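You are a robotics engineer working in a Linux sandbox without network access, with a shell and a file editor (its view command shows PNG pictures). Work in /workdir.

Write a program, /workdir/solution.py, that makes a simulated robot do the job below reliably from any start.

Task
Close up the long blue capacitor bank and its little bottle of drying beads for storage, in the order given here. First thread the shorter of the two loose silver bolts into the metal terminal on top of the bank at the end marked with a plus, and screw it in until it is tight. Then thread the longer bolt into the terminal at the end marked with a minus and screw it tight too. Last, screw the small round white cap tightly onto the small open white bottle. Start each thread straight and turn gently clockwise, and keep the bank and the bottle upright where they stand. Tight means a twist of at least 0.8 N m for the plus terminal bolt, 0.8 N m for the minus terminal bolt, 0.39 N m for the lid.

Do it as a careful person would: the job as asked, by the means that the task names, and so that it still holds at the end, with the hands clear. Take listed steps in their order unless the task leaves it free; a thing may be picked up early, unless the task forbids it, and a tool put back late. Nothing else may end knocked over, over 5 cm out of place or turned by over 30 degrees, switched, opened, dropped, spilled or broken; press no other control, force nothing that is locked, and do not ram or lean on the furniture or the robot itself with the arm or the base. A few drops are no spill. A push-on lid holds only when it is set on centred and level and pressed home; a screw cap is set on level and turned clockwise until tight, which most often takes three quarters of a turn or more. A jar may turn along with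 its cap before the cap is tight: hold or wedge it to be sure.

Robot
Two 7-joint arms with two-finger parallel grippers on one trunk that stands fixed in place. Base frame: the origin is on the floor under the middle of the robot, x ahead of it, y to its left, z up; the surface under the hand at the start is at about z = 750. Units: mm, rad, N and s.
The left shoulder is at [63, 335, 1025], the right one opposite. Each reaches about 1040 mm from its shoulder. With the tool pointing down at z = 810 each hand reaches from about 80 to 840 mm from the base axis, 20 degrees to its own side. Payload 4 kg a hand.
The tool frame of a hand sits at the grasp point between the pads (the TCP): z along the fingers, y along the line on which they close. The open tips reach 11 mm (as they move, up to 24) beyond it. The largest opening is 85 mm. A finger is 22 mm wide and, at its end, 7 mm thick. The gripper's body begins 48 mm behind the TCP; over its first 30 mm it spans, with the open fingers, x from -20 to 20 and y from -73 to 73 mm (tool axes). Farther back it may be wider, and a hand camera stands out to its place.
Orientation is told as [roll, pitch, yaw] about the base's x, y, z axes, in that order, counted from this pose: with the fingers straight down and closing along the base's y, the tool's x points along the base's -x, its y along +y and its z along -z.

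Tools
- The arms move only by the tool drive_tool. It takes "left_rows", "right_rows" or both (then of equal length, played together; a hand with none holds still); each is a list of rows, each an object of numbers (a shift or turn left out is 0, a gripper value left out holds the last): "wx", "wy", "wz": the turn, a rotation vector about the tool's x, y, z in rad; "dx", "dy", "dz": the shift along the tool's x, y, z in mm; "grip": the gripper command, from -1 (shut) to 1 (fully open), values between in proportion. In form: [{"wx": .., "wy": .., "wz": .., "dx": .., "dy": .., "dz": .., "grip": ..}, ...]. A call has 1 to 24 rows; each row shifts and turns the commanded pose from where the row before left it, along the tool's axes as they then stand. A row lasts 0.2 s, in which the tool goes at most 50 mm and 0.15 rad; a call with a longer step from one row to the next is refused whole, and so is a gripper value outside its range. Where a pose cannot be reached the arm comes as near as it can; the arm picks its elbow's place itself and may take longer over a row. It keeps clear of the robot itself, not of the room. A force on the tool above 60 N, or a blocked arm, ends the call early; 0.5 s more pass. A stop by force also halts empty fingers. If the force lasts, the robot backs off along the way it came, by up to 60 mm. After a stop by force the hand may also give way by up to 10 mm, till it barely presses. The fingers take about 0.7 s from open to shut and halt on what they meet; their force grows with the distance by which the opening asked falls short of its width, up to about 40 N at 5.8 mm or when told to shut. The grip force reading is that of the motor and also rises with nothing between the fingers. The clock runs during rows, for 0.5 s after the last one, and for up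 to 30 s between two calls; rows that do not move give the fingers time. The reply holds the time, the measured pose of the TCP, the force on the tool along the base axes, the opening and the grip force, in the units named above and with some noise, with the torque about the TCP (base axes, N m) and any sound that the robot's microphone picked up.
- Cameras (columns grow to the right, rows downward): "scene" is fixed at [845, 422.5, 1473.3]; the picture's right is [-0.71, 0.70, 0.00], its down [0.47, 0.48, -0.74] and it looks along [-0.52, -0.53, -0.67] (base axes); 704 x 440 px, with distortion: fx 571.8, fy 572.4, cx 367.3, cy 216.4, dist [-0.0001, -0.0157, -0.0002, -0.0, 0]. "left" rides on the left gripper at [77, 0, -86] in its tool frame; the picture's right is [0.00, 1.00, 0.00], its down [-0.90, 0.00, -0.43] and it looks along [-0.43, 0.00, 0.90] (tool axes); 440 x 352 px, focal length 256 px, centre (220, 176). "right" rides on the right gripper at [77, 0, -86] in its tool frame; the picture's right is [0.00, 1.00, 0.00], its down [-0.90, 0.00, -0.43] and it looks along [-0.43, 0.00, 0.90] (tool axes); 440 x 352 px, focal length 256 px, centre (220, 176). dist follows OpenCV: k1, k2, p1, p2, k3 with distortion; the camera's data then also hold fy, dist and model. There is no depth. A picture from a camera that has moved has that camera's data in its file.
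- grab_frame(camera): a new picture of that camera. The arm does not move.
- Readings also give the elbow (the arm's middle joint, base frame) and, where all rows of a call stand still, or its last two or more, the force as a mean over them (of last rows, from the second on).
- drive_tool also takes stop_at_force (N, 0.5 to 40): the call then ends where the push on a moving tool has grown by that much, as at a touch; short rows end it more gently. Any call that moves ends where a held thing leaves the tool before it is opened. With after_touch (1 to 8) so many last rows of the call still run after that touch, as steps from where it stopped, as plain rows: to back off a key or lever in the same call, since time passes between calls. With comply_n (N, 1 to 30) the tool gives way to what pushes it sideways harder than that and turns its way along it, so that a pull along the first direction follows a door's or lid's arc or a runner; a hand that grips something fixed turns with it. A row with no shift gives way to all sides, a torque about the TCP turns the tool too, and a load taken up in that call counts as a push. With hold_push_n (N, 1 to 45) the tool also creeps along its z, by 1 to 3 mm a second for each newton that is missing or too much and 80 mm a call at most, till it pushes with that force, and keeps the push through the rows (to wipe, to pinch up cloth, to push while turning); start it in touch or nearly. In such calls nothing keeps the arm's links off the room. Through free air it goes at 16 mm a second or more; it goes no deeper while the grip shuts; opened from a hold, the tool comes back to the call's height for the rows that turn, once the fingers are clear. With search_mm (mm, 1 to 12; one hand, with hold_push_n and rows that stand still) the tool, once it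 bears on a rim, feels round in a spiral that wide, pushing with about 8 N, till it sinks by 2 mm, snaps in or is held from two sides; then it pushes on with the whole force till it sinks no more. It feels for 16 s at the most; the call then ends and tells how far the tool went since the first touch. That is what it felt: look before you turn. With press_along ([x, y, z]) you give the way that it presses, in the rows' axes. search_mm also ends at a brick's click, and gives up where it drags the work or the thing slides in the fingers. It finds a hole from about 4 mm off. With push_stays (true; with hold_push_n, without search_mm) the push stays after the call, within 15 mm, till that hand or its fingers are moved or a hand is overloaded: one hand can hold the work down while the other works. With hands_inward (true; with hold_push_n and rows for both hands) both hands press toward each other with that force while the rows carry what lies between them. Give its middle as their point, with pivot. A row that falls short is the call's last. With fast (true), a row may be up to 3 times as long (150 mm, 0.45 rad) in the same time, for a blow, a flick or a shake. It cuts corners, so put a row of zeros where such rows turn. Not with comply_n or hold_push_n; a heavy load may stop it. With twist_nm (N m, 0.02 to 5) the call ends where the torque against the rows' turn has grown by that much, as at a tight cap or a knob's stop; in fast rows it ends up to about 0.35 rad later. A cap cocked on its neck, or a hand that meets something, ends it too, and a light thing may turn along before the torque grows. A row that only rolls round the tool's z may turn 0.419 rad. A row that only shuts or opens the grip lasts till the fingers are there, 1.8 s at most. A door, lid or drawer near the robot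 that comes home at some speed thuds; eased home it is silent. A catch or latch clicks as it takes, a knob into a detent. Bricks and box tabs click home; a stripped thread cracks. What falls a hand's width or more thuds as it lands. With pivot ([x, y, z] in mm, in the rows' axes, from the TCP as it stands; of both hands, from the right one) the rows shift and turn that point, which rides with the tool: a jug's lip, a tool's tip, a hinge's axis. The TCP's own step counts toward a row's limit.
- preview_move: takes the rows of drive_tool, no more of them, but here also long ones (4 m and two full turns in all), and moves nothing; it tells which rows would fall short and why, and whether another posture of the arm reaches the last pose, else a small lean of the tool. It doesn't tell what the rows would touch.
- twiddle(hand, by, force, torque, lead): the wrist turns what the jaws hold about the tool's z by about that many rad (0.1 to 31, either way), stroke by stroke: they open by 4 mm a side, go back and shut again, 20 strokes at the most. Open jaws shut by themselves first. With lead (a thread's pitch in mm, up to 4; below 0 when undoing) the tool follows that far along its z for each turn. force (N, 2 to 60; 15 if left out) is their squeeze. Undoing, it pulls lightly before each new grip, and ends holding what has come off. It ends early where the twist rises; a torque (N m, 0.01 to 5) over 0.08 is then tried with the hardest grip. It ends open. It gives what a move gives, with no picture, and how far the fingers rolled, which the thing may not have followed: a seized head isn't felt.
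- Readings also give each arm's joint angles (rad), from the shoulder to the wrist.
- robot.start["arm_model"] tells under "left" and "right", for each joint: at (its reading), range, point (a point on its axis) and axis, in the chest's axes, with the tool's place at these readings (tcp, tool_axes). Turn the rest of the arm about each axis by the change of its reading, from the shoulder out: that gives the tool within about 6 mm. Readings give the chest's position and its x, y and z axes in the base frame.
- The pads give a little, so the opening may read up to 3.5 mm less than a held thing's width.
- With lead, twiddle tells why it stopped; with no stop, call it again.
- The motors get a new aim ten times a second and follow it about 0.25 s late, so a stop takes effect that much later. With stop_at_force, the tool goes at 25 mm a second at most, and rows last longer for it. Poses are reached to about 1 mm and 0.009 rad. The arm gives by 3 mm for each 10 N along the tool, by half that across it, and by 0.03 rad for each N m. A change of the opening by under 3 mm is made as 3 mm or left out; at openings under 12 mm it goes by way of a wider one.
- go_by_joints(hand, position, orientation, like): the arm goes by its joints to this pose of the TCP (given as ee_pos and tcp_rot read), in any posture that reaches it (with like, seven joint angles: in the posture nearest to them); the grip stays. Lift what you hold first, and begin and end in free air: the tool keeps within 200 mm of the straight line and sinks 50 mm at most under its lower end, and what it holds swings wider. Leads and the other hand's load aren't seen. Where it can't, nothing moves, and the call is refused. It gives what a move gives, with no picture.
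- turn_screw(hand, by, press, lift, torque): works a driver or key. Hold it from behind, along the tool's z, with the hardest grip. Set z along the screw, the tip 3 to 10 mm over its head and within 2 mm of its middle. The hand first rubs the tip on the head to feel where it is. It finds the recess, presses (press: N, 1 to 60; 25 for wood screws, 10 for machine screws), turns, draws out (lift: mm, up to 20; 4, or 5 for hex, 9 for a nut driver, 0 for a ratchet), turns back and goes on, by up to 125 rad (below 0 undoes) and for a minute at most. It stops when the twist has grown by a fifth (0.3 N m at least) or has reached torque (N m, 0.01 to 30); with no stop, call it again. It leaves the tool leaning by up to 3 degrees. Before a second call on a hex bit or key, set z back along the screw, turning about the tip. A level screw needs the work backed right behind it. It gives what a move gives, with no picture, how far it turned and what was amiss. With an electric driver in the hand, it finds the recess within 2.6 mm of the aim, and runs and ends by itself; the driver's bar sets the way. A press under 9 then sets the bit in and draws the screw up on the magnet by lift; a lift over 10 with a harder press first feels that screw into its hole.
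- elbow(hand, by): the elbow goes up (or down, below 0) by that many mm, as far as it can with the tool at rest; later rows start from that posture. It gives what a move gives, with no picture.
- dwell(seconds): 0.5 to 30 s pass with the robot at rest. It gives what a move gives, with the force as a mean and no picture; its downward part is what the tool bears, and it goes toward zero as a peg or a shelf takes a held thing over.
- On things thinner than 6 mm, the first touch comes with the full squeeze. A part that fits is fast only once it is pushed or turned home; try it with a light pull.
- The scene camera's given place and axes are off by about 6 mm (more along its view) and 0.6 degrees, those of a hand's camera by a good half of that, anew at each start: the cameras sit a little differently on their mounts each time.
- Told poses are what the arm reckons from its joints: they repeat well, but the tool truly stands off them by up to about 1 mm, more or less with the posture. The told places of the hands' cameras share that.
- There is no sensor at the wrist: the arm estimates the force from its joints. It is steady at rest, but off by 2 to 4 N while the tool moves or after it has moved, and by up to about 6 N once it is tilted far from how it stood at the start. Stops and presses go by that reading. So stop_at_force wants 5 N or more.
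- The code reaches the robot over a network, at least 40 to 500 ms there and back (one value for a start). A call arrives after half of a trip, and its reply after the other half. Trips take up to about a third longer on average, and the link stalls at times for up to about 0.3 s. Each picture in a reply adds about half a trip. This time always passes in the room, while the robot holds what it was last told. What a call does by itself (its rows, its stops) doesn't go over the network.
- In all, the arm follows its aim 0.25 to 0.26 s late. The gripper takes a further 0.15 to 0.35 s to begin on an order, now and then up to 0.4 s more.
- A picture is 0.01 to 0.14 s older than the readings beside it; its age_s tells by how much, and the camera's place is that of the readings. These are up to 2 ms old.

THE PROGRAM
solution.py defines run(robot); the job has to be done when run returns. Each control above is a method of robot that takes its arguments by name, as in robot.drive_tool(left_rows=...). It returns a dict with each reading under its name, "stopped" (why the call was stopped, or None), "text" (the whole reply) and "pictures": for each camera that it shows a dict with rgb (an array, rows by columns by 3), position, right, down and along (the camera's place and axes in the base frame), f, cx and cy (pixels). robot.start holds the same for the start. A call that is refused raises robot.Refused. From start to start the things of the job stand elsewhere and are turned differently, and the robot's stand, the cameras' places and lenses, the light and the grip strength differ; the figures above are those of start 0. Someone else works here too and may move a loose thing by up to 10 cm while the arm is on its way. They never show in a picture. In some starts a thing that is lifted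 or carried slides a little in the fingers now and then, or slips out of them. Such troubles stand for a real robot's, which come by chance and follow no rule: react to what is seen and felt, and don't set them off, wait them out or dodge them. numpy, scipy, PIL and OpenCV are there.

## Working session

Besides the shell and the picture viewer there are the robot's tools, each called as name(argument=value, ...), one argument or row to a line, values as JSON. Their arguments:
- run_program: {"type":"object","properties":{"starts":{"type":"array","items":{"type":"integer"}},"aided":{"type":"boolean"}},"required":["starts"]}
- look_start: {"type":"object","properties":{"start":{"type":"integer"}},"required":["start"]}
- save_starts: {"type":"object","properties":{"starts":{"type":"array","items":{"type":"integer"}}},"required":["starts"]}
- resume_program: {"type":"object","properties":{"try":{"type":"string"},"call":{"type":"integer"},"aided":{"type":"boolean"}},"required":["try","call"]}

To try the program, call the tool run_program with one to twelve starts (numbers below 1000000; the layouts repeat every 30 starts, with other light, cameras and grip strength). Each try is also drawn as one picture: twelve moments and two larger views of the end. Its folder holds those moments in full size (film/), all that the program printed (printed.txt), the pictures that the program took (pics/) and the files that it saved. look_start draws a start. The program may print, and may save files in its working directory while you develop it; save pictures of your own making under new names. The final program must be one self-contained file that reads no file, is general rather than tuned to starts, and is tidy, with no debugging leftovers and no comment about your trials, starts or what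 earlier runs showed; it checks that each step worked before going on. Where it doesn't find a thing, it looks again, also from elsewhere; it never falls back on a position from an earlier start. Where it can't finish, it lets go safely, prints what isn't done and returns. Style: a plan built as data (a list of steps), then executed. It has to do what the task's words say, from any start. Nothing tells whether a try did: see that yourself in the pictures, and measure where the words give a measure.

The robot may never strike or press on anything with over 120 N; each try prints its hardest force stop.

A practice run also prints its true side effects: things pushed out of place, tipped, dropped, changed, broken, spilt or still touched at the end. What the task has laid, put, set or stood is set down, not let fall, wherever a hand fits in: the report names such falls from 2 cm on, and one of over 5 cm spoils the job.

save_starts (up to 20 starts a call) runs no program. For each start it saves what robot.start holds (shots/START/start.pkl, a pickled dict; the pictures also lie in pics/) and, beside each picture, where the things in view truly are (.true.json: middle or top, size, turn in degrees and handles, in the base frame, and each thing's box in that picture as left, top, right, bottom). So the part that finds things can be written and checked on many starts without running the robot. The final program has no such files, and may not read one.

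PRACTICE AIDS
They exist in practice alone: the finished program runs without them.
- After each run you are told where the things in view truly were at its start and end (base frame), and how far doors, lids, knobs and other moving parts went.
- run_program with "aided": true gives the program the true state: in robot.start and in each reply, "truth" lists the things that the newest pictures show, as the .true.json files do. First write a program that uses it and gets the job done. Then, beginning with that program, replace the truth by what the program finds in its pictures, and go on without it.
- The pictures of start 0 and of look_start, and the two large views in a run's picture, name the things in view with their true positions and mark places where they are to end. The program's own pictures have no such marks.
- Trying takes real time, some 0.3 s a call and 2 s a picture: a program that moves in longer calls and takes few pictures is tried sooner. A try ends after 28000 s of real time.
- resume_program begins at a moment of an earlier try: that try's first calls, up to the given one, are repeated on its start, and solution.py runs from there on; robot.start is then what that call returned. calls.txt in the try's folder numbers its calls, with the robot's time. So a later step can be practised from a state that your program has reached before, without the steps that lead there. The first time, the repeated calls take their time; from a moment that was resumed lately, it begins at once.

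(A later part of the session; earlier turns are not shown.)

```bash
cd /workdir/dev; cat p_arm.py p_plan.py
```

```text
BODY_BALLS = np.array(
    [(0, 51, -62, 17), (0, -51, -62, 17), (0, 0, -62, 20), (0, 0, -125, 42), (80, 0, -100, 24), (0, 0, -175, 46), (55, 0, -160, 30)]
    + [(43 * np.cos(t), 43 * np.sin(t), -92, 11) for t in np.arange(12) * np.pi / 6])
JOINT_FREEDOM = np.array([1, 1, 0.1, 1, 1, 1, 1])


def off_line(points, start, end):
    """Level offset of points from the line between start and end."""
    along, offset = np.subtract(end, start)[:2], points[..., :2] - start[:2]
    return offset - np.clip(offset @ along / (along @ along + 1e-9), 0, 1)[..., None] * along


def beside(points, start, end):
    return np.linalg.norm(off_line(points, start, end), axis=-1)


def clearance(balls, posts, table=True):
    """Least gap between balls (x, y, z, radius) and upright posts and walls or the table."""
    gap = balls[..., 2] - (TABLE if table else -np.inf)
    for start, end, radius, top in posts:
        out, above = beside(balls, start, end) - radius, balls[..., 2] - top
        gap = np.minimum(gap, np.where((out > 0) & (above > 0), np.hypot(out, above), np.maximum(out, above)))
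    return (gap - balls[..., 3]).min(-1)


def hand_balls(position, axes, opening):
    """Balls that fill the hand: first four for the fingers, then the body with its camera."""
    fingers = [(0, side * (opening / 2 + out), z, 11) for side in (1, -1) for out, z in [(-2, 8), (19, -23)]]
    balls = np.r_[fingers, BODY_BALLS]
    centres = position[..., None, :] + balls[:, :3] @ np.swapaxes(axes, -1, -2)
    return np.concatenate([centres, np.broadcast_to(balls[:, 3:], centres.shape[:-1] + (1,))], -1)


def roll_pitch_yaw(axes):
    return Rotation.from_matrix(axes @ np.diag([-1.0, 1.0, -1.0])).as_euler("xyz").tolist()


def row(shift=(0, 0, 0), rotation=(0, 0, 0)):
    return dict(zip(("dx", "dy", "dz", "wx", "wy", "wz"), map(float, (*shift, *rotation))))


def grip_row(opening):
    return {"grip": float(np.clip(opening / 42.5 - 1, -1, 1))}


class Link:
    """The line to the robot, with the newest readings."""

    def __init__(self, robot):
        self.robot, self.readings = robot, robot.start

    def call(self, tool, **arguments):
        try:
            self.readings = getattr(self.robot, tool)(**arguments)
        except self.robot.Refused as reason:
            raise Setback(f"the robot refused: {reason}") from reason
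        return self.readings

    def drive(self, rows, **options):
        """Play rows ({arm: rows}); tells whether the call was stopped early."""
        count = max(map(len, rows.values()))
        for first in range(0, count, 24):
            part = {f"{arm.name}_rows": (own + [{}] * (count - len(own)))[first:first + 24] for arm, own in rows.items()}
            if self.call("drive_tool", **part, **options)["stopped"]:
                return True
        return False


class Arm:
    """One arm with its joint model, its gripper and its camera."""

    def __init__(self, link, name):
        self.link, self.name, self.camera_error, self.load = link, name, np.zeros(6), None
        start = link.robot.start
        model, chest, axes = start["arm_model"][name], np.array(start["chest position"]), np.array(start["chest axes"])
        self.rest, self.limits = np.array(model["at"]), np.array(model["range"]).T
        self.pivots, self.hinges = np.array(model["point"]) @ axes + chest, np.array(model["axis"]) @ axes
        self.rest_tcp, self.rest_axes = np.array(model["tcp"]) @ axes + chest, rigid(np.array(model["tool_axes"]) @ axes).T
        self.shoulder, self.spin = self.pivots[1], np.sign(self.hinges[6] @ self.rest_axes[:, 2])
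        berth = np.array([480.0, 1.75 * self.shoulder[1], SWING_HEIGHT])
        self.berth = berth, pointing(self.facing(berth))

    def read(self, what):
        return np.array(self.link.readings[f"{self.name}_{what}"], float)

    @property
    def position(self):
        return self.read("ee_pos")

    @property
    def axes(self):
        return Rotation.from_euler("xyz", self.read("tcp_rot")).as_matrix() @ np.diag([-1.0, 1.0, -1.0])

    @property
    def opening(self):
        return float(self.read("opening"))

    @property
    def hanging(self):
        """How far a held thing may reach below the fingertips, should it slide."""
        return self.load.hanging if self.load else 0.0

    def still_holds(self):
        return self.load is not None and self.opening > self.load.width - 5

    def check_load(self):
        if self.load and not self.still_holds():
            raise Setback(f"the {self.load.name} slipped from the fingers")

    def view(self):
        return View(self.link.robot.grab_frame(camera=self.name)["pictures"][self.name], self.camera_error)

    @property
    def angle(self):
        """The bearing of the camera's side of the hand."""
        return bearing(np.cross(self.axes[:, 1], -UP))

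    def twist(self, point):
        """The clockwise torque that the hand puts on what it holds, about the upright line through point."""
        return self.read("wrist_torque")[2] + np.cross(self.position - point, self.read("contact_force"))[2] / 1000

    def facing(self, point):
        return bearing(point - self.shoulder)

    def ease(self, position, axes):
        """Zero for a pose out of reach, else about one: less if the arm has to stretch or fold far."""
        stretch = np.linalg.norm(position - WRIST_BACK * axes[..., 2] - self.shoulder, axis=-1)
        return ramp(stretch, STRETCH[0], 300) * (stretch < STRETCH[1]) * (1 - 0.1 * ramp(stretch, 450, STRETCH[1]))

    def frames(self, joints):
        """TCP, tool axes, joint pivots and joint hinges for each row of joint angles."""
        rotation, shift, pivots, hinges = np.eye(3)[None], np.zeros((len(joints), 3)), [], []
        for pivot, hinge, angles in zip(self.pivots, self.hinges, (joints - self.rest).T):
            pivots.append(rotation @ pivot + shift)
            rotation = rotation @ turn(np.outer(angles, hinge))
            hinges.append(rotation @ hinge)
            shift = pivots[-1] - rotation @ pivot
        return rotation @ self.rest_tcp + shift, rotation @ self.rest_axes, np.stack(pivots, 1), np.stack(hinges, 1)

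    def solve(self, positions, axes, joints, rounds=40):
        """Joint angles that reach the poses from the given ones, and which of them do."""
        for _ in range(rounds):
            tcp, tool, pivots, hinges = self.frames(joints)
            error = np.c_[(positions - tcp) / 400, turn_of(axes @ np.swapaxes(tool, 1, 2))]
            moves = np.concatenate([np.cross(hinges, tcp[:, None] - pivots) / 400, hinges], -1) * JOINT_FREEDOM[:, None]
            step = (moves @ np.linalg.solve(np.swapaxes(moves, 1, 2) @ moves + 0.002 * np.eye(6), error[..., None]))[..., 0]
            step /= np.maximum(abs(step).max(1, keepdims=True) / 0.4, 1)
            joints = np.clip(joints + step * JOINT_FREEDOM, self.limits[0] + 0.04, self.limits[1] - 0.04)
        return joints, abs(error).max(1) < 0.004

    def follow(self, poses, scatter):
        """Joint angles along a series of poses, sought from a raised elbow, and which series are reached."""
        position, axes = poses[0]
        joints = scatter + [0, 0.6, 0, 1.6, 0, 0.6, 0]
        facing = self.facing(position - WRIST_BACK * axes[..., 2])
        joints[:, 0] -= self.spin * facing
        joints[:, 6] -= self.spin * wrap(bearing(np.cross(axes[..., 1], -UP)) - facing)
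        series, reached = [], True
        for pose in poses:
            joints, there = self.solve(*pose, joints)
            reached = reached & there & (abs(joints - series[-1]).max(1) < 1.8 if series else True)
            series.append(joints)
        return series, reached

    def slack(self, series):
        return np.min([np.minimum(joints - self.limits[0], self.limits[1] - joints).min(1) for joints in series], 0)

    def link_balls(self, joints):
        """Balls that fill the upper arm, the forearm and the wrist."""
        pivots = self.frames(joints)[2]
        centres = np.stack([pivots[:, i] + share * (pivots[:, j] - pivots[:, i])
                            for i, j, count in ((1, 3, 6), (3, 5, 5), (5, 6, 3)) for share in np.arange(count) / count][3:], 1)
        return np.concatenate([centres, np.full(centres.shape[:-1] + (1,), 50.0)], -1)

    def rows_to(self, position, axes, step=40.0):
        """Rows for a straight move; the wrist rolls the way that its last joint allows."""
        start, now = self.position, self.axes
        change = now.T @ axes
        roll = np.arctan2(change[1, 0] - change[0, 1], change[0, 0] + change[1, 1])
        swing = turn_of(change @ turn(-roll * UP))
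        last = self.read("joint angles")[6] + self.spin * (roll - now[2, 2] * wrap(self.facing(position) - self.facing(start)))
        roll += self.spin * (wrap(last) - last)
        count = int(max(np.linalg.norm(position - start) / step, np.hypot(roll, np.linalg.norm(swing)) / 0.14)) + 1
        path = [now @ turn(swing * i / count) @ turn(roll * UP * i / count) for i in range(count + 1)]
        return [row(a.T @ (position - start) / count, turn_of(a.T @ b)) for a, b in zip(path, path[1:])]

    def rows_about(self, point, angle, sink=0.0, step=0.14):
        """Rows that turn the tool clockwise about the upright line through point."""
        count = int(abs(angle) / step) + 1
        offset = self.position - point
        shift = turn(-angle / count * UP) @ offset - offset - sink / count * UP
        return [row(shift @ self.axes, -angle / count * UP @ self.axes)] * count

    def drive(self, rows, **options):
        return self.link.drive({self: rows}, **options)

    def move(self, position, axes=None, step=40.0, within=None, **options):
        """Go straight to a pose; with within, correct until the TCP is that near."""
        axes = self.axes if axes is None else axes
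        for _ in range(4):
            if self.drive(self.rows_to(position, axes, step) + [{}], **options):
                raise Setback(f"the {self.name} hand was {self.link.readings['stopped']}")
            miss = np.linalg.norm(self.position - position)
            if miss < (within or 4.0):
                break
        if miss > 8:
            raise OutOfReach(f"the {self.name} hand cannot reach {np.round(position)}")

    def touch_down(self, most, force=5.0):
        """Go down until the fingertips, or what they hold, meet something."""
        self.check_load()
        touched = self.drive([row(-UP @ self.axes)] * int(most), stop_at_force=force)
        self.check_load()
        if not touched:
            raise Setback(f"the {self.name} hand met nothing on its way down")

    def rise(self, height):
        count = int(height / 10) + 1
        self.drive([row(height / count * UP @ self.axes)] * count + [{}])

    def grip(self, opening):
        self.drive([grip_row(opening), {}, {}])
        return self.opening

    def take(self, what, width, tolerance=2.5):
        if abs(self.grip(0) - width) > tolerance:
            raise Setback(f"the {self.name} hand missed the {what}")

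    def let_go(self):
        held, self.load = self.load, None
        if held or self.read("grasp_force") > 5 or self.opening < 5:
            self.grip(self.opening + 14)

    def swing_to(self, position, axes, joints):
        """Change over to a planned posture in free air; tells whether the robot did."""
        try:
            self.link.call("go_by_joints", hand=self.name, position=position.tolist(),
                           orientation=roll_pitch_yaw(axes), like=joints.tolist())
        except Setback:
            return False
        return np.linalg.norm(self.position - position) < 15

    def swing_upright(self, position, axes):
        """Go to a pose in free air with the elbow raised, where all joints have room."""
        joints = self.follow([(position[None], axes[None])], np.zeros((1, 7)))[0][0][0]
        if abs(joints - self.read("joint angles")).max() < 0.9 or not self.swing_to(position, axes, joints):
            self.move(position, axes)

Load = collections.namedtuple("Load", "name width centre hanging origin")
Reach = collections.namedtuple("Reach", "merit arm offset axes dip depth")
Lean = collections.namedtuple("Lean", "dip stroke favour")
Hold = collections.namedtuple("Hold", "dip past low swing opening passing")
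Turning = collections.namedtuple("Turning", "first stroke dip favour")
Stance = collections.namedtuple("Stance", "merit holder turner hold angle joints turning gateway")

HAND_COLUMN = np.array([(0, 0, 0, 40), (0, 0, 100, 105), (0, 0, 200, 70), (0, 0, WRIST_BACK, 60)])
LEANS = [Lean(QUARTER, np.pi, 1.0)] + [Lean(QUARTER - lean, 2 * np.pi / 3, 0.9 - 0.5 * lean) for lean in (0.15, 0.3, 0.45, 0.6)]
GRIP_DEPTHS = [(24.0, 1.0), (16.0, 0.5), (8.0, 0.2)]
WASHER_HOLDS = [(Hold(dip=np.radians(10), past=6.0, low=BANK_TOP + 1, swing=swing, opening=40.0, passing=TABLE + 200), liking)
                for swing, liking in [(0.46, 1.0), (0.37, 0.2), (0.25, 0.04)]]
BOTTLE_HOLD = Hold(dip=np.radians(10), past=10.0, low=TABLE + 27, swing=0.0, opening=51.0, passing=TABLE + 230)
WASHER_WAYS = [(hold, [Turning(first, hold.swing, dip, favour * liking) for first in (QUARTER, -QUARTER)
                       for dip, favour in [(QUARTER, 1.0), (QUARTER - 0.1, 0.5)]]) for hold, liking in WASHER_HOLDS]
CAP_TURNINGS = [Turning(first, stroke, QUARTER, favour * (1 - 0.1 * abs(first - stroke / 2)))
                for stroke, favour in [(QUARTER, 1.0), (QUARTER / 2, 0.6)]
                for first in np.linspace(stroke - 2.2, 2.2, 9)]


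def side_pose(point, angle, hold, back=0.0, lift=0.0):
    """Pose of a nearly level hand whose lowest pad corner lies a little past the axis at point."""
    axes = pointing(angle, hold.dip)
    corner = at_height(point, hold.low + lift) + (hold.past - back) * heading(angle)
    return corner - axes @ [-PAD_HALF_WIDTH, 0, FINGERTIP], axes


def tips_at(point, angle, dip=QUARTER):
    """Pose of a hand from above whose shut fingertips are at point."""
    axes = pointing(angle, dip)
    return point - FINGERTIP * axes[..., 2], axes


def gap_between(balls, others):
    offsets = balls[..., :, None, :3] - others[..., None, :, :3]
    return (np.linalg.norm(offsets, axis=-1) - balls[..., :, None, 3] - others[..., None, :, 3]).min((-1, -2))


def reach_down(arm, posts, place, rise, depth, dip, opening):
    """The roomiest way to bring the pads, to a depth, round a point that is rise above place, with place in sight."""
    aside = np.radians(np.arange(-150, 151, 10))
    axes = pointing(arm.facing(place) + aside, dip)
    offsets = rise * UP + (depth - FINGERTIP) * axes[..., 2]
    room = clearance(hand_balls(place + offsets, axes, opening), posts, table=False)
    sight_line = place + np.linspace(0, 1, 9)[:, None] * (offsets + axes @ CAMERA + (depth + 15) * UP)[:, None]
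    in_sight = clearance(np.pad(sight_line, [(0, 0), (0, 0), (0, 1)]), posts, table=False)
    merits = ramp(room, 0, 15) * ramp(in_sight, 4, 14) * (1 - 0.05 * abs(aside)) * (1 + 0.1 * ramp(room, 15, 40))
    merits *= arm.ease(place + offsets, axes) * arm.ease(at_height(place, TABLE + 230), axes)
    best = merits.argmax()
    return Reach(merits[best], arm, offsets[best], axes[best], dip, depth)


def leans(arms, point):
    """Merit, arm and lean of each way to turn something from above with the fingertips at point."""
    return [(lean.favour * arm.ease(*tips_at(point, arm.facing(point) + np.array([0, lean.stroke / 2]), lean.dip)).min(), arm, lean)
            for arm in arms for lean in LEANS]


def gateway(turner, point, angle, height, obstacles):
    """Merit and place of the better spot beside the holding hand by which the upper one comes and goes."""
    found = []
    for side in (QUARTER, -QUARTER):
        place = at_height(point + 130 * heading(angle + side), height)
        path = np.pad(np.linspace(turner.berth[0], place, 12), [(0, 0), (0, 1)])
        gap = gap_between(np.vstack(path[:, None] + HAND_COLUMN), obstacles)
        found.append((ramp(gap, 0, 30) * turner.ease(place, pointing(0.0)) * (1 - apart(place, turner.berth[0]) / 1e4), place))
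    return max(found, key=by_score)


def side_holds(holder, posts, point, hold):
    """Merit, bearing and first posture of each way to hold from the side, with balls for its arm and hand."""
    angles = np.repeat(np.arange(60) * np.pi / 30, 12)
    scatter = np.random.default_rng(0).uniform(-1, 1, (len(angles), 7)) * [0.6, 0.3, 1.2, 0.2, 2.5, 1.5, 2.5]
    poses = [side_pose(point, angles, hold, BACK_OFF, SWING_HEIGHT - hold.low), side_pose(point, angles, hold, BACK_OFF),
             side_pose(point, angles, hold), side_pose(point, angles - hold.swing, hold)]
    joints, reached = holder.follow(poses, scatter)
    links = np.stack([holder.link_balls(posture) for posture in joints], 1)
    hands = np.stack([hand_balls(*pose, hold.opening) for pose in poses], 1)
    resting = 4 if hold.low > BANK_TOP else 0
    merits = np.clip([reached, clearance(hands[..., resting:, :], posts, table=False).min(1) / 8,
                      clearance(links, posts).min(1) / 50, holder.slack(joints) / 0.4,
                      ramp(holder.frames(joints[2])[2][:, 3, 2], TABLE + 150, TABLE + 450)], 0, 1).prod(0)
    best = (np.argsort(-merits.reshape(60, -1), 1)[:, :3] + 12 * np.arange(60)[:, None]).ravel()
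    return [(merits[i], angles[i], joints[0][i], links[i, 2:], hands[i, 2]) for i in best if merits[i] > 0.01]


def top_holds(turner, posts, point, dip):
    """Merit of reaching point from above at each of 60 bearings, with balls for the arm and the hand."""
    bearings = np.arange(60) * np.pi / 30
    pose = tips_at(np.tile(point, (60, 1)), bearings, dip)
    (joints,), reached = turner.follow([pose], np.zeros((60, 7)))
    hands, links = hand_balls(*pose, 40.0), turner.link_balls(joints)
    room = clearance(hands[:, 4 if point[2] > BANK_TOP else 0:], posts, table=False)
    reached = reached * turner.ease(at_height(point, max(point[2], TABLE + 160)), pose[1])
    return reached * ramp(abs(wrap(bearings - turner.facing(point))), 3.0, 2.0) * ramp(room, 0, 8), links, hands


def stances(arms, posts, point, hold, turnings, liking=np.ones_like):
    """Ways for one hand to hold from the side while the other turns from above at point, best first."""
    found = []
    for holder, turner in (arms, arms[::-1]):
        above = {dip: top_holds(turner, posts, point, dip) for dip in {turning.dip for turning in turnings}}
        for merit, angle, joints, links, hand in side_holds(holder, posts, point, hold):
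            passage, spot = gateway(turner, point, angle, hold.passing, np.vstack([*links, hand, [*(point + 45 * UP), 20]]))
            for turning in turnings:
                ease, upper_links, upper_hand = above[turning.dip]
                swept = np.rint((angle + turning.first - np.linspace(0, turning.stroke, 9)) * 30 / np.pi).astype(int) % 60
                upper = np.r_[upper_links[swept[4]], upper_hand[swept[4]]]
                between = min(gap_between(links, upper).min(), gap_between(hand, upper_links[swept[4]]))
                total = merit * passage * turning.favour * ease[swept].min() * ramp(between, 0, 70) * liking(angle)
                found.append(Stance(total, holder, turner, hold, angle, joints, turning, spot))
    return sorted((stance for stance in found if stance.merit > 0.002), key=lambda stance: -stance.merit)
```

```bash
cd /workdir/dev; cat p_table.py d_truth.py
```

```text
class Table:
    """What is known of the things on the table, and how the arms get about among them and look at them."""

    def __init__(self, robot):
        self.link = Link(robot)
        self.arms = Arm(self.link, "left"), Arm(self.link, "right")
        self.places, self.mounted, self.lost, self.clutter, self.pictures, self.surveys = {}, {}, {}, [], [], 0

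    def other(self, arm):
        return self.arms[arm is self.arms[0]]

    def posts(self, without=()):
        """What stands on the table, as upright posts and walls: start, end, radius, top."""
        sizes = {name: (WASHER_RADIUS, length - WASHER_UP) for name, length in BOLT_LENGTH.items()}
        sizes.update(cap=(CAP_RADIUS, 0.0), bottle=(BOTTLE_AXES[0], 10.0))
        places = {**self.places, **{name: self.places[base] + WASHER_UP * UP for name, base in self.mounted.items()}}
        posts = [(places[name], places[name], radius, places[name][2] + rise)
                 for name, (radius, rise) in sizes.items() if name in places and name not in without]
        if "plus" in places:
            unseen = max(BOLT_LENGTH.get(name, 0.0) for name in ["bank", *self.lost])
            posts.append((places["plus"], places["minus"], BANK_RADIUS, TERMINAL_Z + unseen))
        return posts + ([] if "clutter" in without else [(point, point, 8.0, TABLE + 110) for point in self.clutter])

    def floor(self, start, end):
        """The lowest TCP height at which an empty upright hand passes from start to end."""
        path = np.linspace(start, end, 20)
        tops = [top for a, b, radius, top in self.posts() if beside(path, a, b).min() < radius + 110]
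        return max(tops + [TABLE + 70 if "plus" in self.places else TERMINAL_Z]) + FINGERTIP + 12

    def travel(self, arm, position, axes, **options):
        """Up, across and down."""
        height = self.floor(arm.position, position) + arm.hanging
        if arm.position[2] < height - 3:
            arm.move(at_height(arm.position, height))
        if position[2] < height - 3:
            arm.move(at_height(position, height), axes)
        arm.move(position, axes, **options)

    def park(self, arm):
        if apart(arm.position, arm.berth[0]) > 20:
            with contextlib.suppress(OutOfReach):
                self.travel(arm, *arm.berth)
            arm.swing_upright(*arm.berth)

    def views(self):
        return [View(picture, arm.camera_error) for arm, picture in self.pictures]

    def look(self, arm):
        """A new view, kept for the search for things."""
        view = arm.view()
        self.pictures.append((arm, view.picture))
        return view

    def look_closely(self, point, slant, arm=None):
        """Two views of point from just above it, from either side; beside the bank they run along its wall."""
        arm = arm or min(self.arms, key=lambda arm: apart(arm.shoulder, point))
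        self.park(self.other(arm))
        away, views = off_line(point, self.places["plus"], self.places["minus"]), []
        angle = bearing(away) if BANK_RADIUS < np.linalg.norm(away) < 160 else arm.facing(point)
        height = self.floor(point, point) + 25
        for side in (-1, 1):
            axes = pointing(angle + side * QUARTER)
            place = at_height(point + (slant * (height - CAMERA[2] - point[2]) - CAMERA[0]) * axes[:, 0], height)
            place += min(0, FARTHEST_LOOK - apart(place, arm.shoulder)) * heading(arm.facing(place))
            with contextlib.suppress(OutOfReach):
                self.travel(arm, place, axes)
            views.append(self.look(arm))
        return views

    def sight(self, views, what, guess, search, *half_axes):
        """Centre and turn of a round or oval thing that should be near guess."""
        fits = [fit_outline(view, guess, search, *half_axes) for view in views]
        for centre, angle, quality in fits: say("  sight", what, centre, "off", (centre - guess)[:2], np.degrees(angle), quality)  #D
        fits = [(centre, np.exp(2j * angle)) for centre, angle, quality in fits if quality > 0.3]
        if not fits:
            raise Setback(f"the {what} is not where it was")
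        centres, turns = zip(*fits)
        return np.mean(centres, 0), np.angle(sum(turns)) / 2

    def survey(self):
        """Take pictures from high above; each further survey takes them from other places."""
        self.pictures = []
        if not self.surveys:
            for arm in self.arms:
                self.pictures.append((arm, self.link.robot.start["pictures"][arm.name]))
                arm.swing_upright(*arm.berth)
        shift = min(self.surveys, 1) * heading(2.4 * self.surveys)
        self.surveys += 1
        for arm, outlooks in zip(self.arms, OUTLOOKS):
            self.park(self.other(arm))
            for x, y, degrees in outlooks:
                with contextlib.suppress(OutOfReach):
                    self.travel(arm, [x, y, SWING_HEIGHT + 10] + 40 * shift, pointing(np.radians(degrees) + 0.5 * shift[1]))
                self.look(arm)

    def find_cap(self):
        """Find the cap on the table or, once it has been handled, on the bottle."""
        views = self.views()
        score, place = max(candidates(views, "cap") + [(0.0, None)], key=by_score)
        say("  cap", score, place)  #D
        if score > 0.35:
            self.places["cap"] = place
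            self.mounted.pop("cap", None)
            self.lost.pop("cap", None)
        elif "cap" not in self.mounted:
            if "bottle" not in self.places or support(views, "capped bottle", at_height(self.places["bottle"], CAPPED_Z)) < 0.25:
                raise Setback("the cap is not to be seen")
            self.mounted["cap"] = "bottle"

    def calibrate(self, hand):
        """Find how a hand's camera sits on its mount by looking at the cap from six sides."""
        arm = self.arms[hand == "right"]
        self.park(self.other(arm))
        cap, views, centres = self.places["cap"], [], []
        for side, back, aside, rise in [(1, 60, 0, 120), (1, 10, -60, 0), (1, 10, 60, 0), (-1, 10, -60, 0), (-1, 10, 60, 0), (-1, 60, 0, 120)]:
            axes = pointing(arm.facing(cap) + side * QUARTER)
            self.travel(arm, at_height(cap - axes @ [back, aside, 0], self.floor(cap, cap) + rise), axes)
            views.append(self.look(arm))
            centres.append(self.sight(views[-1:], "cap", cap, 25, CAP_RADIUS)[0])
        error, cap, misfit = mount_error(views, centres)
        say("CAL", hand, error * [1, 1, 1, 1000, 1000, 1000], cap, misfit)  #D
        if misfit > 1.0:
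            raise Setback("the sightings of the cap disagree")
        arm.camera_error, self.places["cap"] = error, cap

    def find_bank(self):
        """Find both terminals; once their signs are known, each keeps the name of the nearer old place."""
        views, known = self.views(), [self.places[end] for end in ("plus", "minus") if end in self.places]
        found = candidates(views, "terminal") + (candidates(views, "washer") if known else [])
        say("  bank", [(round(float(s), 2), p.round().tolist()) for s, p in found if s > 0.12])  #D
        pairs = [(one * two, a, b) for one, a in found for two, b in found
                 if min(one, two) > 0.15 and abs(apart(a, b) - TERMINAL_SPAN) < 8
                 and (not known or apart(a, known[0]) < apart(b, known[0]))]
        if pairs:
            ends = max(pairs, key=by_score)[1:]
            if not known or max(map(apart, ends, known)) > 4:
                self.places["plus"], self.places["minus"] = (at_height(end, TERMINAL_Z) for end in ends)
        elif not any(score > 0.3 and apart(place, end) < 4 for score, place in found for end in known):
            raise Setback("the bank's terminals are not to be seen")

    def read_signs(self):
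        ends = [self.places["plus"], self.places["minus"]]
        bars = [cross_bar(self.look_closely(end, 0.55), end, other) for end, other in (ends, ends[::-1])]
        say("  signs", np.array(bars))  #D
        if max(bars) < 0.35 or min(bars) > 0.5 * max(bars):
            raise Setback("the signs on the bank cannot be told apart")
        self.places["plus"], self.places["minus"] = ends if bars[0] > bars[1] else ends[::-1]

    def find_bottle(self):
        kind = "capped bottle" if "cap" in self.mounted else "bottle"
        known = [at_height(self.places["bottle"], KINDS[kind][1])] if "bottle" in self.places else []
        for place in [place for _, place in candidates(self.views(), kind)[:3]] + known:
            score = support(self.look_closely(place, STEEP), kind, place)
            say("  " + kind, place, score)  #D
            if score > 0.15:
                self.places["bottle"] = at_height(place, MOUTH_Z)
                return
        raise Setback("the bottle is not to be seen")

    def look_where_lost(self, name):
        """Take pictures on both sides of where a thing left the fingers."""
        if name in self.lost:
            across = np.cross(UP, unit(self.places["plus"] - self.places["minus"]))
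            for side in (-70, 70):
                self.look_closely(at_height(self.lost[name], TABLE) + side * across, SLANT)

    def bolt_spots(self, views):
        """Where to try for a bolt, likeliest first: whether upright, the points under it, and how far round them."""
        along_bank = [at_height(point, BANK_TOP) for point in np.linspace(self.places["plus"], self.places["minus"], 8)]
        yield True, [at_height(place, TABLE) for place in spots(views, "bolt")], 8
        if self.lost:
            yield True, along_bank, 25

    def find_bolt(self, bolt):
        """Find a bolt by its outline, and make sure from close by that it is not the one of the other length."""
        if bolt in self.mounted:
            return
        self.places.pop(bolt, None)
        self.look_where_lost(bolt)
        views, length = self.views(), BOLT_LENGTH[bolt]
        taken = [self.places[self.mounted.get(name, name)] for name in ("cap", "bottle", *self.mounted)]
        for upright, feet, search in self.bolt_spots(views):
            found = sorted((bolt_match(views, foot, length, upright, search) for foot in feet), key=by_score, reverse=True)
            for score, foot, _ in [match for match in found if all(apart(match[1], place) > 22 for place in taken)][:3]:
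                if score > 0.11:
                    close = self.look_closely(foot, SLANT)
                    matches = {name: bolt_match(close, foot, size, upright) for name, size in BOLT_LENGTH.items()}
                    say("  " + bolt, upright, score, foot, {k: round(float(v[0]), 2) for k, v in matches.items()})  #D
                    score, foot, axis = matches.pop(bolt)
                    if score > max(0.26, 0.06 + matches.popitem()[1][0]):
                        self.places[bolt] = foot + WASHER_UP * UP
                        self.lost.pop(bolt, None)
                        return
        raise Setback(f"the {bolt} is not to be seen")

    def find_clutter(self):
        points = other_things(self.views(), self.places.get("cap", self.places["bottle"]))
        for start, end, radius, _ in self.posts(["clutter"]):
            points = points[beside(points, start, end) > radius + 42]
        self.clutter = list(points)
        say("  clutter", len(points), {k: v.round(1).tolist() for k, v in self.places.items()})  #D
import pickle
LOG=open('log.txt','w') if __name__!='lib' else None
def truth_places(job):
    T={}
    for t in job.link.robot.start.get('truth',[]): T[t['name']]=t
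    for o in job.raw:
        for t in o.get('truth',[]): T[t['name']]=t
    b=T['supercapacitor bank']; u=heading(np.radians(b['yaw'])); c=np.array(b['centre'])
    job.places={'plus':at_height(c-159.2*u,893),'minus':at_height(c+166.8*u,893),'short bolt':at_height(T['plus terminal bolt']['centre'],759.3),'long bolt':at_height(T['minus terminal bolt']['centre'],759.3),'cap':at_height(T['lid']['centre'],762),'bottle':at_height(T['silica gel bottle']['centre'],814)}
    return T
def hook(job,robot):
    job.raw=[]; g=robot.grab_frame
    class P:
        def __getattr__(s,k): return getattr(robot,k)
        def grab_frame(s,camera):
            o=g(camera=camera); job.raw.append(o); return o
    job.link.robot=P()
    c=job.link.call; f=open('trace.txt','w')
    def call(tool,**k):
        o=c(tool,**k)
        for h in ('left','right'):
            if h+'_rows' in k or k.get('hand')==h:
                print(o['t'],tool[:5],h[0],len(k.get(h+'_rows',[])),o[h+'_ee_pos'],np.round(np.degrees(o[h+'_tcp_rot'])).astype(int).tolist(),np.round(o[h+'_joint angles'],1).tolist(),'el',np.round(o[h+'_elbow']).astype(int).tolist(),'F',o[h+'_contact_force'],o[h+'_opening'],(o['stopped'] or '')[:90],extra(o) or '',file=f,flush=True)
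        return o
    job.link.call=call
def st(arm,tag): say(tag,arm.position,'yaw',np.degrees(arm.read('tcp_rot')),'F',arm.read('contact_force'),'T',arm.read('wrist_torque'),arm.opening,(arm.link.readings['stopped'] or '')[:20], extra(arm.link.readings))
def extra(o): return [l for l in o['text'].split('\n') if l and not l.startswith(('stops so far','left_','right_','chest','t:','left joints allow','right joints allow','stopped'))]
def tr(job,cam,*names):
    o=job.link.robot.grab_frame(camera=cam)
    for t in o.get('truth',[]):
        if any(n in t['name'] for n in names): say('      truth',t['name'],t['centre'],t.get('yaw'),t.get('tilt'))
def verbose(job,*arms):
    c=job.link.call
    def call(tool,**k):
        o=c(tool,**k)
        for a in arms: st(a,'    . '+a.name[0])
        return o
    job.link.call=call

def say(*a):
    print(*[np.round(x, 2).tolist() if isinstance(x, np.ndarray) else round(float(x), 2) if isinstance(x, float) else x for x in a], file=LOG, flush=True)
def yaws(job, arm):
    if 'truth' not in job.link.robot.start: return np.zeros(5)
    names=['plus terminal bolt','minus terminal bolt','supercapacitor bank','lid','silica gel bottle']
    T={t['name']:t for t in job.link.robot.grab_frame(camera=arm.name).get('truth',[])}
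    return np.array([T[n]['yaw'] if n in T else np.nan for n in names])

SHOTS=[]
def keep(job,arm,label,**more):
    o=job.link.robot.grab_frame(camera=arm.name); p=dict(o['pictures'][arm.name])
    p['png']=cv2.imencode('.png',np.asarray(p.pop('rgb')))[1]
    T={t['name']:t for t in o.get('truth',[])}
    SHOTS.append(dict(label=label,picture=p,error=arm.camera_error,position=arm.position,axes=arm.axes,truth=T,arm=arm.name,centre=arm.load and arm.load.centre,**more))
    pickle.dump(SHOTS,open('data.pkl','wb'))
    return T
```

```bash
cd /workdir/dev; cat p_job.py
```

```text
def peak(twists):
    """The greatest mean of three readings in a row."""
    return np.convolve(twists, np.ones(3) / 3).max()


def ring(radius):
    return list(radius * heading(np.arange(6) * np.pi / 3))


class Job(Table):
    """The work of the hands."""

    def __init__(self, robot):
        super().__init__(robot)
        self.stance, self.lean, self.bottle_lie = None, None, 0.0

    def carrier(self):
        return next(arm for arm in self.arms if arm.load)

    def reach(self, arm, name, *how):
        """The best way for an arm to reach down to a thing; a way that comes near the clutter counts for less."""
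        clear, close = (reach_down(arm, self.posts(without), self.places[name], *how) for without in ([name], [name, "clutter"]))
        return max(clear, close._replace(merit=0.1 * close.merit), key=by_score)

    def pick(self, name, locate, width, hanging, reach):
        """Take a thing from above; locate(view, guess, search) tells where it is, twice on the way down."""
        arm, axes, place = reach.arm, reach.axes, self.places[name]
        say("  pick", name, arm.name, reach.merit, "angle", np.degrees(bearing(axes[:, 0])), "dip", np.degrees(reach.dip), reach.depth)  #D
        self.park(self.other(arm))
        arm.grip(width + 17)
        self.travel(arm, place + reach.offset + (reach.depth + 47) * UP, axes, within=1.5)
        place = locate(arm.view(), place, 14)
        arm.move(place + reach.offset + (reach.depth + 15) * UP, axes, within=0.5)
        self.places[name] = place = locate(arm.view(), place, 4)
        arm.move(place + reach.offset, axes, step=5, within=0.5, stop_at_force=10)
        arm.take(name, width)
        st(arm, "  gripped")  #D
        arm.load = Load(name, width, (self.places.pop(name) - arm.position) @ arm.axes, hanging, (arm.position, axes))
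        arm.rise(25)
        arm.check_load()

    def put_back(self, arm):
        position, axes = arm.load.origin
        with contextlib.suppress(Setback):
            self.travel(arm, position + 30 * UP, axes)
        arm.touch_down(arm.position[2] - TABLE)

    def bolt_leans(self, bolt, terminal):
        found = [way for way in leans(self.arms, self.places[terminal] + (BOLT_LENGTH[bolt] + 12) * UP) if way[0] > 0]
        if not found:
            raise Hopeless(f"the {terminal} terminal is out of reach")
        return found

    def pick_bolt(self, bolt, terminal):
        """Take a bolt by the flange under its head, well down the pads, leaning where reach or room call for it."""
        if bolt in self.mounted:
            return
        length = BOLT_LENGTH[bolt]
        flange = length - FLANGE_DOWN
        ways = [(merit * liking * reach.merit, reach, lean) for merit, arm, lean in self.bolt_leans(bolt, terminal)
                for depth, liking in GRIP_DEPTHS for reach in [self.reach(arm, bolt, flange - WASHER_UP, depth, lean.dip, 34)]]
        merit, reach, self.lean = max(ways, key=by_score)
        if not merit:
            raise Setback(f"there is no room to take the {bolt}")
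        views = self.look_closely(self.places[bolt] - WASHER_UP * UP, SLANT, reach.arm)

        def locate(view, guess, search):
            _, foot, _ = bolt_match(views, guess - WASHER_UP * UP, length, search=search)
            score, seen, _ = bolt_match([view], foot, length, search=search)
            say("  locate", foot, score, seen - foot, [(c - foot)[:2].round(1).tolist() + [round(float(q), 2)] for v in views + [view] for c, _, q in [fit_outline(v, foot + WASHER_UP * UP, 4, WASHER_RADIUS)]])  #D
            if score < 0.12 or apart(seen, foot) > 4:
                raise Setback(f"the {bolt} is not where it was")
            return foot + WASHER_UP * UP

        self.pick(bolt, locate, 2 * FLANGE_RADIUS, flange, reach)

    def start_bolt(self, bolt, terminal):
        """Stand the bolt on its hole and turn it until it catches; the height at which it touches tells if it has slid."""
        if bolt in self.mounted:
            return
        arm, hole, stroke = self.carrier(), self.places[terminal], self.lean.stroke
        angle = arm.facing(hole) + stroke / 2
        hover, axes = tips_at(hole + (arm.hanging + 12) * UP - 25 * heading(angle), angle, self.lean.dip)
        washer = axes @ arm.load.centre
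        for offset in [0 * UP] * 3 + ring(1.8):
            self.travel(arm, hover, axes, within=1.5)
            self.places[terminal] = hole = self.sight([arm.view()], "terminal", hole, 14, TERMINAL_RADIUS)[0]
            arm.move(at_height(hole + offset - washer, TERMINAL_Z + WASHER_UP + 15 - washer[2]), axes, within=0.7, stop_at_force=10)
            arm.touch_down(24, force=7)
            slid = arm.position[2] + washer[2] - TERMINAL_Z - WASHER_UP
            st(arm, f"  touch slid {slid:.1f}")  #D
            tr(self, arm.name, terminal + " terminal bolt")  #D
            washer[2] -= slid
            if abs(slid) < 1.5 and self.catch_thread(arm, hole + offset, stroke):
                self.mounted[bolt] = terminal
                return
            arm.rise(4)
            arm.move(at_height(hole + 10 * heading(angle) - washer, arm.position[2]), axes, within=1.0)
            ahead = rim_ahead(arm.view(), arm.position + washer, heading(angle))
            say("  ahead", ahead)  #D
            keep(self, arm, "ahead", washer=washer.copy(), angle=angle)  #D
            if ahead is None:
                raise Setback(f"the {bolt} is askew in the fingers")
            washer += ahead * heading(angle)
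        raise Setback("the thread did not catch")

    def catch_thread(self, arm, hole, stroke):
        """Turn the bolt gently under a light push, and let go if it then withstands a pull."""
        arm.drive(arm.rows_about(hole, stroke), hold_push_n=6, press_along=(-UP @ arm.axes).tolist())
        height = arm.position[2]
        st(arm, "  turned")  #D
        arm.drive([row(UP @ arm.axes)] * 9 + [{}])
        st(arm, "  pulled")  #D
        arm.check_load()
        if arm.position[2] > height + 2.5:
            return False
        arm.drive([row(-5 * UP @ arm.axes), {}])
        arm.let_go()
        return True

    def run_down(self, bolt, terminal):
        """Turn a started bolt by its flange, stroke by stroke; once it is seated the fingers slide round it."""
        _, arm, lean = max(self.bolt_leans(bolt, terminal), key=by_score)
        hole = self.places[terminal]
        axes = pointing(arm.facing(hole) + lean.stroke / 2, lean.dip)
        position = hole + (BOLT_LENGTH[bolt] - THREAD_DEPTH - FLANGE_DOWN) * UP + (7 - FINGERTIP) * axes[:, 2]
        say("  lean", arm.name, np.degrees(lean.dip))  #D
        self.park(self.other(arm))
        arm.grip(31)
        self.travel(arm, position + 28 * UP, axes, within=1.0)
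        arm.move(position, axes, step=5, stop_at_force=10)
        for _ in range(round(2 * np.pi / lean.stroke * (THREAD_DEPTH / PITCH + 0.5))):
            arm.move(position, axes, within=0.7)
            arm.take(bolt, 2 * FLANGE_RADIUS)
            if arm.drive(arm.rows_about(hole, lean.stroke, PITCH * lean.stroke / (2 * np.pi))):
                raise Setback("the hand was stopped while it turned")
            st(arm, f"  stroke tw {arm.twist(hole):.2f} {yaws(self, arm)[:3]}")  #D
            arm.grip(31)
        arm.rise(35)
        self.places[terminal] = at_height(self.sight([arm.view()], "washer", at_height(hole, SEAT_Z), 6, WASHER_RADIUS)[0], TERMINAL_Z)

    def take_stance(self, point, without, ways, liking=np.ones_like):
        """Choose how both hands work at point, and swing the holding one in, a little short of it."""
        for ignored in (without, without + ["clutter"]):
            posts = self.posts(ignored) + TRUNK
            found = [stance for hold, turnings in ways for stance in stances(self.arms, posts, point, hold, turnings, liking)]
            for stance in sorted(found, key=by_score, reverse=True)[:12]:
                holder, hold = stance.holder, stance.hold
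                self.park(stance.turner)
                self.park(holder)
                holder.grip(hold.opening)
                say("  stance", stance.merit, holder.name, np.degrees(stance.angle), np.degrees(np.array(stance.turning[:3])), stance.joints, stance.gateway)  #D
                if holder.swing_to(*side_pose(point, stance.angle, hold, BACK_OFF, SWING_HEIGHT - hold.low), stance.joints):
                    self.stance = stance, point
                    holder.move(*side_pose(point, stance.angle, hold, BACK_OFF, 70))
                    holder.move(*side_pose(point, stance.angle, hold, BACK_OFF, 12), stop_at_force=15)
                    return stance
        raise Setback("the arms find no way to work there together")

    def bring_turner(self, opening):
        """Bring the upper hand in past the holding one, to above the work; gives its axes."""
        stance, point = self.stance
        above, axes = tips_at(at_height(point, stance.hold.passing - FINGERTIP), stance.angle + stance.turning.first, stance.turning.dip)
        stance.turner.grip(opening)
        stance.turner.move(stance.gateway, axes)
        stance.turner.move(above, axes)
        return axes

    def leave_stance(self):
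        (stance, point), self.stance = self.stance, None
        holder, turner = stance.holder, stance.turner
        for arm in (turner, holder):
            arm.let_go()
        with contextlib.suppress(Setback):
            if apart(turner.position, point) < 100:
                turner.move(at_height(turner.position, stance.hold.passing))
                turner.move(stance.gateway)
            self.park(turner)
        holder.grip(stance.hold.opening)
        holder.move(side_pose(point, holder.angle, stance.hold, BACK_OFF, 12)[0])
        holder.move(at_height(holder.position, SWING_HEIGHT))
        holder.swing_upright(*holder.berth)

    def turn_stepwise(self, centres, gauge, steps, enough=np.inf):
        """Turn hands clockwise about their centres in small steps; gives what gauge reads after each."""
        twists = []
        while len(twists) < steps and peak(twists + [0]) < enough:
            if self.link.drive({arm: arm.rows_about(centre, 0.04, step=0.021) + [{}] * 3 for arm, centre in centres.items()}):
                raise Setback("a hand was stopped while it tightened")
            twists.append(gauge())
        say("   twists", np.array(twists), "peak", peak(twists), [float(arm.read("grasp_force")) for arm in self.arms], yaws(self, self.stance[0].turner))  #D
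        return twists

    def tighten_bolt(self, bolt, terminal):
        """One hand's grip is too weak for the twist, so both take the washer, from the side and from above, and turn it."""
        washer = at_height(self.places[terminal], SEAT_Z)
        stance = self.take_stance(at_height(washer, BANK_TOP + 1), [bolt], WASHER_WAYS)
        holder, turner, hold = stance.holder, stance.turner, stance.hold
        holder.move(*side_pose(washer, stance.angle, hold, 30, 12), within=1.0)
        centre = self.sight([holder.view()], "washer", washer, 5, WASHER_RADIUS)[0]
        holder.move(*side_pose(centre, stance.angle, hold, 0, 5), step=12, within=0.6, stop_at_force=10)
        holder.touch_down(20)
        holder.rise(1)
        st(holder, "  side touch")  #D
        axes = self.bring_turner(hold.opening)
        turner.move(at_height(washer, BANK_TOP + 40) - FINGERTIP * axes[:, 2], axes, within=1.0, stop_at_force=10)
        turner.move(at_height(washer, BANK_TOP + 10) - FINGERTIP * axes[:, 2], axes, within=0.5, stop_at_force=10)
        turner.touch_down(24)
        turner.rise(1.6)
        st(turner, "  top touch")  #D
        twist = self.twist_washer({holder: centre, turner: washer}, hold)
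        self.leave_stance()
        if twist < 0.55:
            raise Setback(f"the {bolt} still turns freely")
        if twist < BOLT_TWIST:
            print(f"The {bolt} is as tight as both hands can turn it, but they felt only {twist:.2f} N m.")

    def twist_washer(self, centres, hold):
        """Turn with both hands, pass by pass, until the twist is ample or grows no more; gives the twist reached."""
        angles, steps, peaks, idle = {arm: arm.angle for arm in centres}, int(hold.swing / 0.04), [], 0.0

        def sweep(enough=np.inf):
            twists = self.turn_stepwise(centres, lambda: sum(arm.twist(centre) for arm, centre in centres.items()) - idle, steps, enough)
            self.link.drive({arm: [grip_row(hold.opening), {}, {}] for arm in centres})
            self.link.drive({arm: arm.rows_about(centre, wrap(arm.angle - angles[arm])) + [{}] for arm, centre in centres.items()})
            return twists

        idle, ample = np.mean(sweep()), 1.45 * BOLT_TWIST
        for _ in range(6):
            for arm in centres:
                arm.take("washer", 2 * WASHER_RADIUS)
            peaks.append(peak(sweep(ample)))
            if max(peaks) >= ample or (max(peaks) > BOLT_TWIST + 0.1 and sum(twist > 0.55 for twist in peaks) >= 3):
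                break
        return max(peaks)

    def pick_cap(self):
        """Note how the bottle stands, and take the cap with the arm that reaches both best."""
        if "cap" in self.mounted:
            return
        mouth = self.places["bottle"]
        self.places["bottle"], self.bottle_lie = self.sight(self.look_closely(mouth, STEEP), "bottle", mouth, 12, *MOUTH_AXES)
        ways = [(reach.merit * self.over_bottle(arm).merit, reach) for arm in self.arms
                for reach in [self.reach(arm, "cap", 0, CAP_HEIGHT - 2, QUARTER, 48)]]
        merit, reach = max(ways, key=by_score)
        if not merit:
            raise Setback("neither arm reaches both the cap and the bottle")
        self.pick("cap", lambda view, *near: self.sight([view], "cap", *near, CAP_RADIUS)[0], 2 * CAP_RADIUS, CAP_HEIGHT, reach)

    def over_bottle(self, arm):
        return self.reach(arm, "bottle", CAPPED_Z - MOUTH_Z, CAP_HEIGHT - 2, QUARTER, 45)

    def set_cap(self):
        """Set the cap level on the neck; the height at which it touches tells whether it sits over the rim or on it."""
        if "cap" in self.mounted:
            return
        arm, mouth = self.carrier(), self.places["bottle"]
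        axes = self.over_bottle(arm).axes
        self.travel(arm, mouth + (CAP_HEIGHT + 62) * UP - axes @ arm.load.centre, axes, within=1.5)
        views = [arm.view()]
        self.places["bottle"] = mouth = self.sight(views, "bottle", mouth, 10, *MOUTH_AXES)[0]
        cap = self.sight(views, "cap", arm.position + arm.axes @ arm.load.centre, 8, CAP_RADIUS)[0] - arm.position
        arm.move(mouth + (CAP_HEIGHT + 12) * UP - cap, axes, within=1.0, stop_at_force=15)
        for offset in [0 * UP, *ring(1.0), *ring(2.0), *ring(3.2)]:
            arm.move(mouth + offset + (CAP_HEIGHT + 3) * UP - cap, axes, step=5, within=0.5)
            arm.touch_down(22)
            st(arm, f"  cap top {arm.position[2] + cap[2]:.1f} off {(arm.position + cap - mouth)[:2].round(1)}")  #D
            if arm.position[2] + cap[2] < CAPPED_Z + 2:
                arm.let_go()
                self.mounted["cap"] = "bottle"
                arm.rise(25)
                tr(self, arm.name, "lid", "bottle")  #D
                return
            arm.rise(3)
        raise Setback("the cap does not go over the neck")

    def bottle_askew(self, angle):
        """How far the bottle's long axis is turned from a holding hand's bearing."""
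        return wrap(2 * (self.bottle_lie - angle)) / 2

    def hold_bottle(self):
        """Hold the bottle from the side, best so that its oval body wedges against the cap's turn, and come down round the cap."""
        def liking(angle):
            return 0.2 + 0.8 * ramp(abs(self.bottle_askew(angle - 0.44)), 1.05, 0.7)

        cap = at_height(self.places["bottle"], CAPPED_Z)
        stance = self.take_stance(at_height(cap, MOUTH_Z - 5), ["bottle", "cap"], [(BOTTLE_HOLD, CAP_TURNINGS)], liking)
        holder, turner, hold = stance.holder, stance.turner, stance.hold
        holder.move(*side_pose(cap, stance.angle, hold, 45, 12), within=1.0, stop_at_force=15)
        self.sight([holder.view()], "cap", cap, 8, CAP_RADIUS)
        holder.move(*side_pose(cap, stance.angle, hold), step=12, within=0.6, stop_at_force=10)
        holder.take("bottle", sum(BOTTLE_AXES), 10)
        st(holder, f"  side grip, askew {np.degrees(self.bottle_askew(stance.angle)):.0f}")  #D
        axes = self.bring_turner(46)
        turner.move(cap + (FINGERTIP + 30) * UP, axes, within=1.0)
        cap = self.sight([turner.view()], "cap", cap, 8, CAP_RADIUS)[0]
        self.places["bottle"] = at_height(cap, MOUTH_Z)
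        tr(self, turner.name, "lid", "bottle")  #D
        turner.move(cap + (FINGERTIP - CAP_HEIGHT + 2.5) * UP, axes, step=10, within=0.5, stop_at_force=10)

    def screw_cap(self):
        """Turn the cap in strokes until it resists, then in small steps until it is tight."""
        stance, mouth = self.stance[0], self.places["bottle"]
        holder, turner, axes, idle = stance.holder, stance.turner, stance.turner.axes, 0.0

        def gauge():
            return (2 * turner.twist(mouth) - holder.twist(mouth)) / 3 - idle

        def regrip():
            turner.grip(44)
            turner.move(at_height(mouth, turner.position[2]), axes, within=0.7)
            turner.take("cap", 2 * CAP_RADIUS)

        idle = np.mean(self.turn_stepwise({turner: mouth}, gauge, 6))
        for _ in range(round(6 * np.pi / stance.turning.stroke)):
            regrip()
            stopped = turner.drive(turner.rows_about(mouth, stance.turning.stroke, step=0.1) + [{}], hold_push_n=6, twist_nm=0.3)
            st(turner, f"  cap tw {gauge():.2f} {holder.opening} {yaws(self, turner)[3:]}")  #D
            if stopped or gauge() > 0.3:
                regrip()
                if peak(self.turn_stepwise({turner: mouth}, gauge, 14, 1.45 * CAP_TWIST)) > 1.15 * CAP_TWIST:
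                    break
        else:
            raise Setback("the cap does not get tight")
        self.square_bottle()
        self.leave_stance()

    def square_bottle(self):
        """Turn the bottle back by its cap if it went round in the holding hand, whose opening tells by how much."""
        stance, (long, short) = self.stance[0], BOTTLE_AXES
        before = self.bottle_askew(stance.angle)
        askew = np.arcsin(np.sqrt(ramp(((stance.holder.opening + 0.7) / 2) ** 2, short ** 2, long ** 2)))
        turned = (np.copysign(askew * (askew > 0.25), before) - before + 2.4) % np.pi - 2.4
        stance.holder.grip(stance.hold.opening)
        if abs(turned) > 0.25:
            stance.turner.drive(stance.turner.rows_about(self.places["bottle"], turned, step=0.05) + [{}])
        say("  bottle turned", np.degrees(turned), yaws(self, stance.turner)[3:])  #D

    def back_off(self):
        """After a setback: put back what is carried, let go, and bring both hands clear."""
        for arm in self.arms:
            if arm.still_holds():
                with contextlib.suppress(Setback):
                    self.put_back(arm)
            if arm.load and not arm.still_holds():
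                self.lost[arm.load.name] = arm.position
            arm.let_go()
        if self.stance:
            with contextlib.suppress(Setback):
                self.leave_stance()
        for arm in sorted(self.arms, key=lambda arm: arm.position[2], reverse=True):
            with contextlib.suppress(Setback):
                self.park(arm)


Step = collections.namedtuple("Step", "stage words action things", defaults=[()])

PLAN = [
    Step("search", "look over the table", Job.survey),
    Step("search", "find the cap", Job.find_cap),
    Step("left camera", "calibrate the left camera", Job.calibrate, ("left",)),
    Step("right camera", "calibrate the right camera", Job.calibrate, ("right",)),
    Step("search", "find the bank", Job.find_bank),
    Step("signs", "read the signs on the bank", Job.read_signs),
    Step("search", "find the bottle", Job.find_bottle),
    Step("search", "find the long bolt", Job.find_bolt, ("long bolt",)),
    Step("search", "find the short bolt", Job.find_bolt, ("short bolt",)),
    Step("search", "note what else is on the table", Job.find_clutter),
    Step("plus", "pick up the short bolt", Job.pick_bolt, ("short bolt", "plus")),
    Step("plus", "thread the short bolt into the plus terminal", Job.start_bolt, ("short bolt", "plus")),
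    Step("plus", "screw the short bolt in", Job.run_down, ("short bolt", "plus")),
    Step("plus", "tighten the short bolt", Job.tighten_bolt, ("short bolt", "plus")),
    Step("minus", "pick up the long bolt", Job.pick_bolt, ("long bolt", "minus")),
    Step("minus", "thread the long bolt into the minus terminal", Job.start_bolt, ("long bolt", "minus")),
    Step("minus", "screw the long bolt in", Job.run_down, ("long bolt", "minus")),
    Step("minus", "tighten the long bolt", Job.tighten_bolt, ("long bolt", "minus")),
    Step("cap", "pick up the cap", Job.pick_cap),
    Step("cap", "set the cap on the bottle", Job.set_cap),
    Step("cap", "take hold of the bottle", Job.hold_bottle),
    Step("cap", "screw the cap tight", Job.screw_cap),
]


def run(robot):
    """Work through the plan; a setback calls for a new search and for the steps of its own stage again."""
    job, done, setbacks = Job(robot), set(), collections.Counter()
    hook(job, robot)  #D
    while len(done) < len(PLAN):
        step = next(step for step in PLAN if step not in done)
        say("STEP", job.link.readings["t"], step.words)  #D
        try:
            step.action(job, *step.things)
            done.add(step)
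        except Setback as trouble:
            print(f"Could not {step.words}: {trouble}.")
            say("SETBACK", trouble)  #D
            job.back_off()
            setbacks[step] += 1
            if setbacks[step] == TRIES or isinstance(trouble, Hopeless):
                left = [other.words for other in PLAN[PLAN.index(step):] if other not in done]
                print(f"Not done: {'; '.join(left)}.")
                return
            done -= {other for other in PLAN if other.stage in ("search", step.stage)}
    print("Both bolts and the cap are screwed on.")
```

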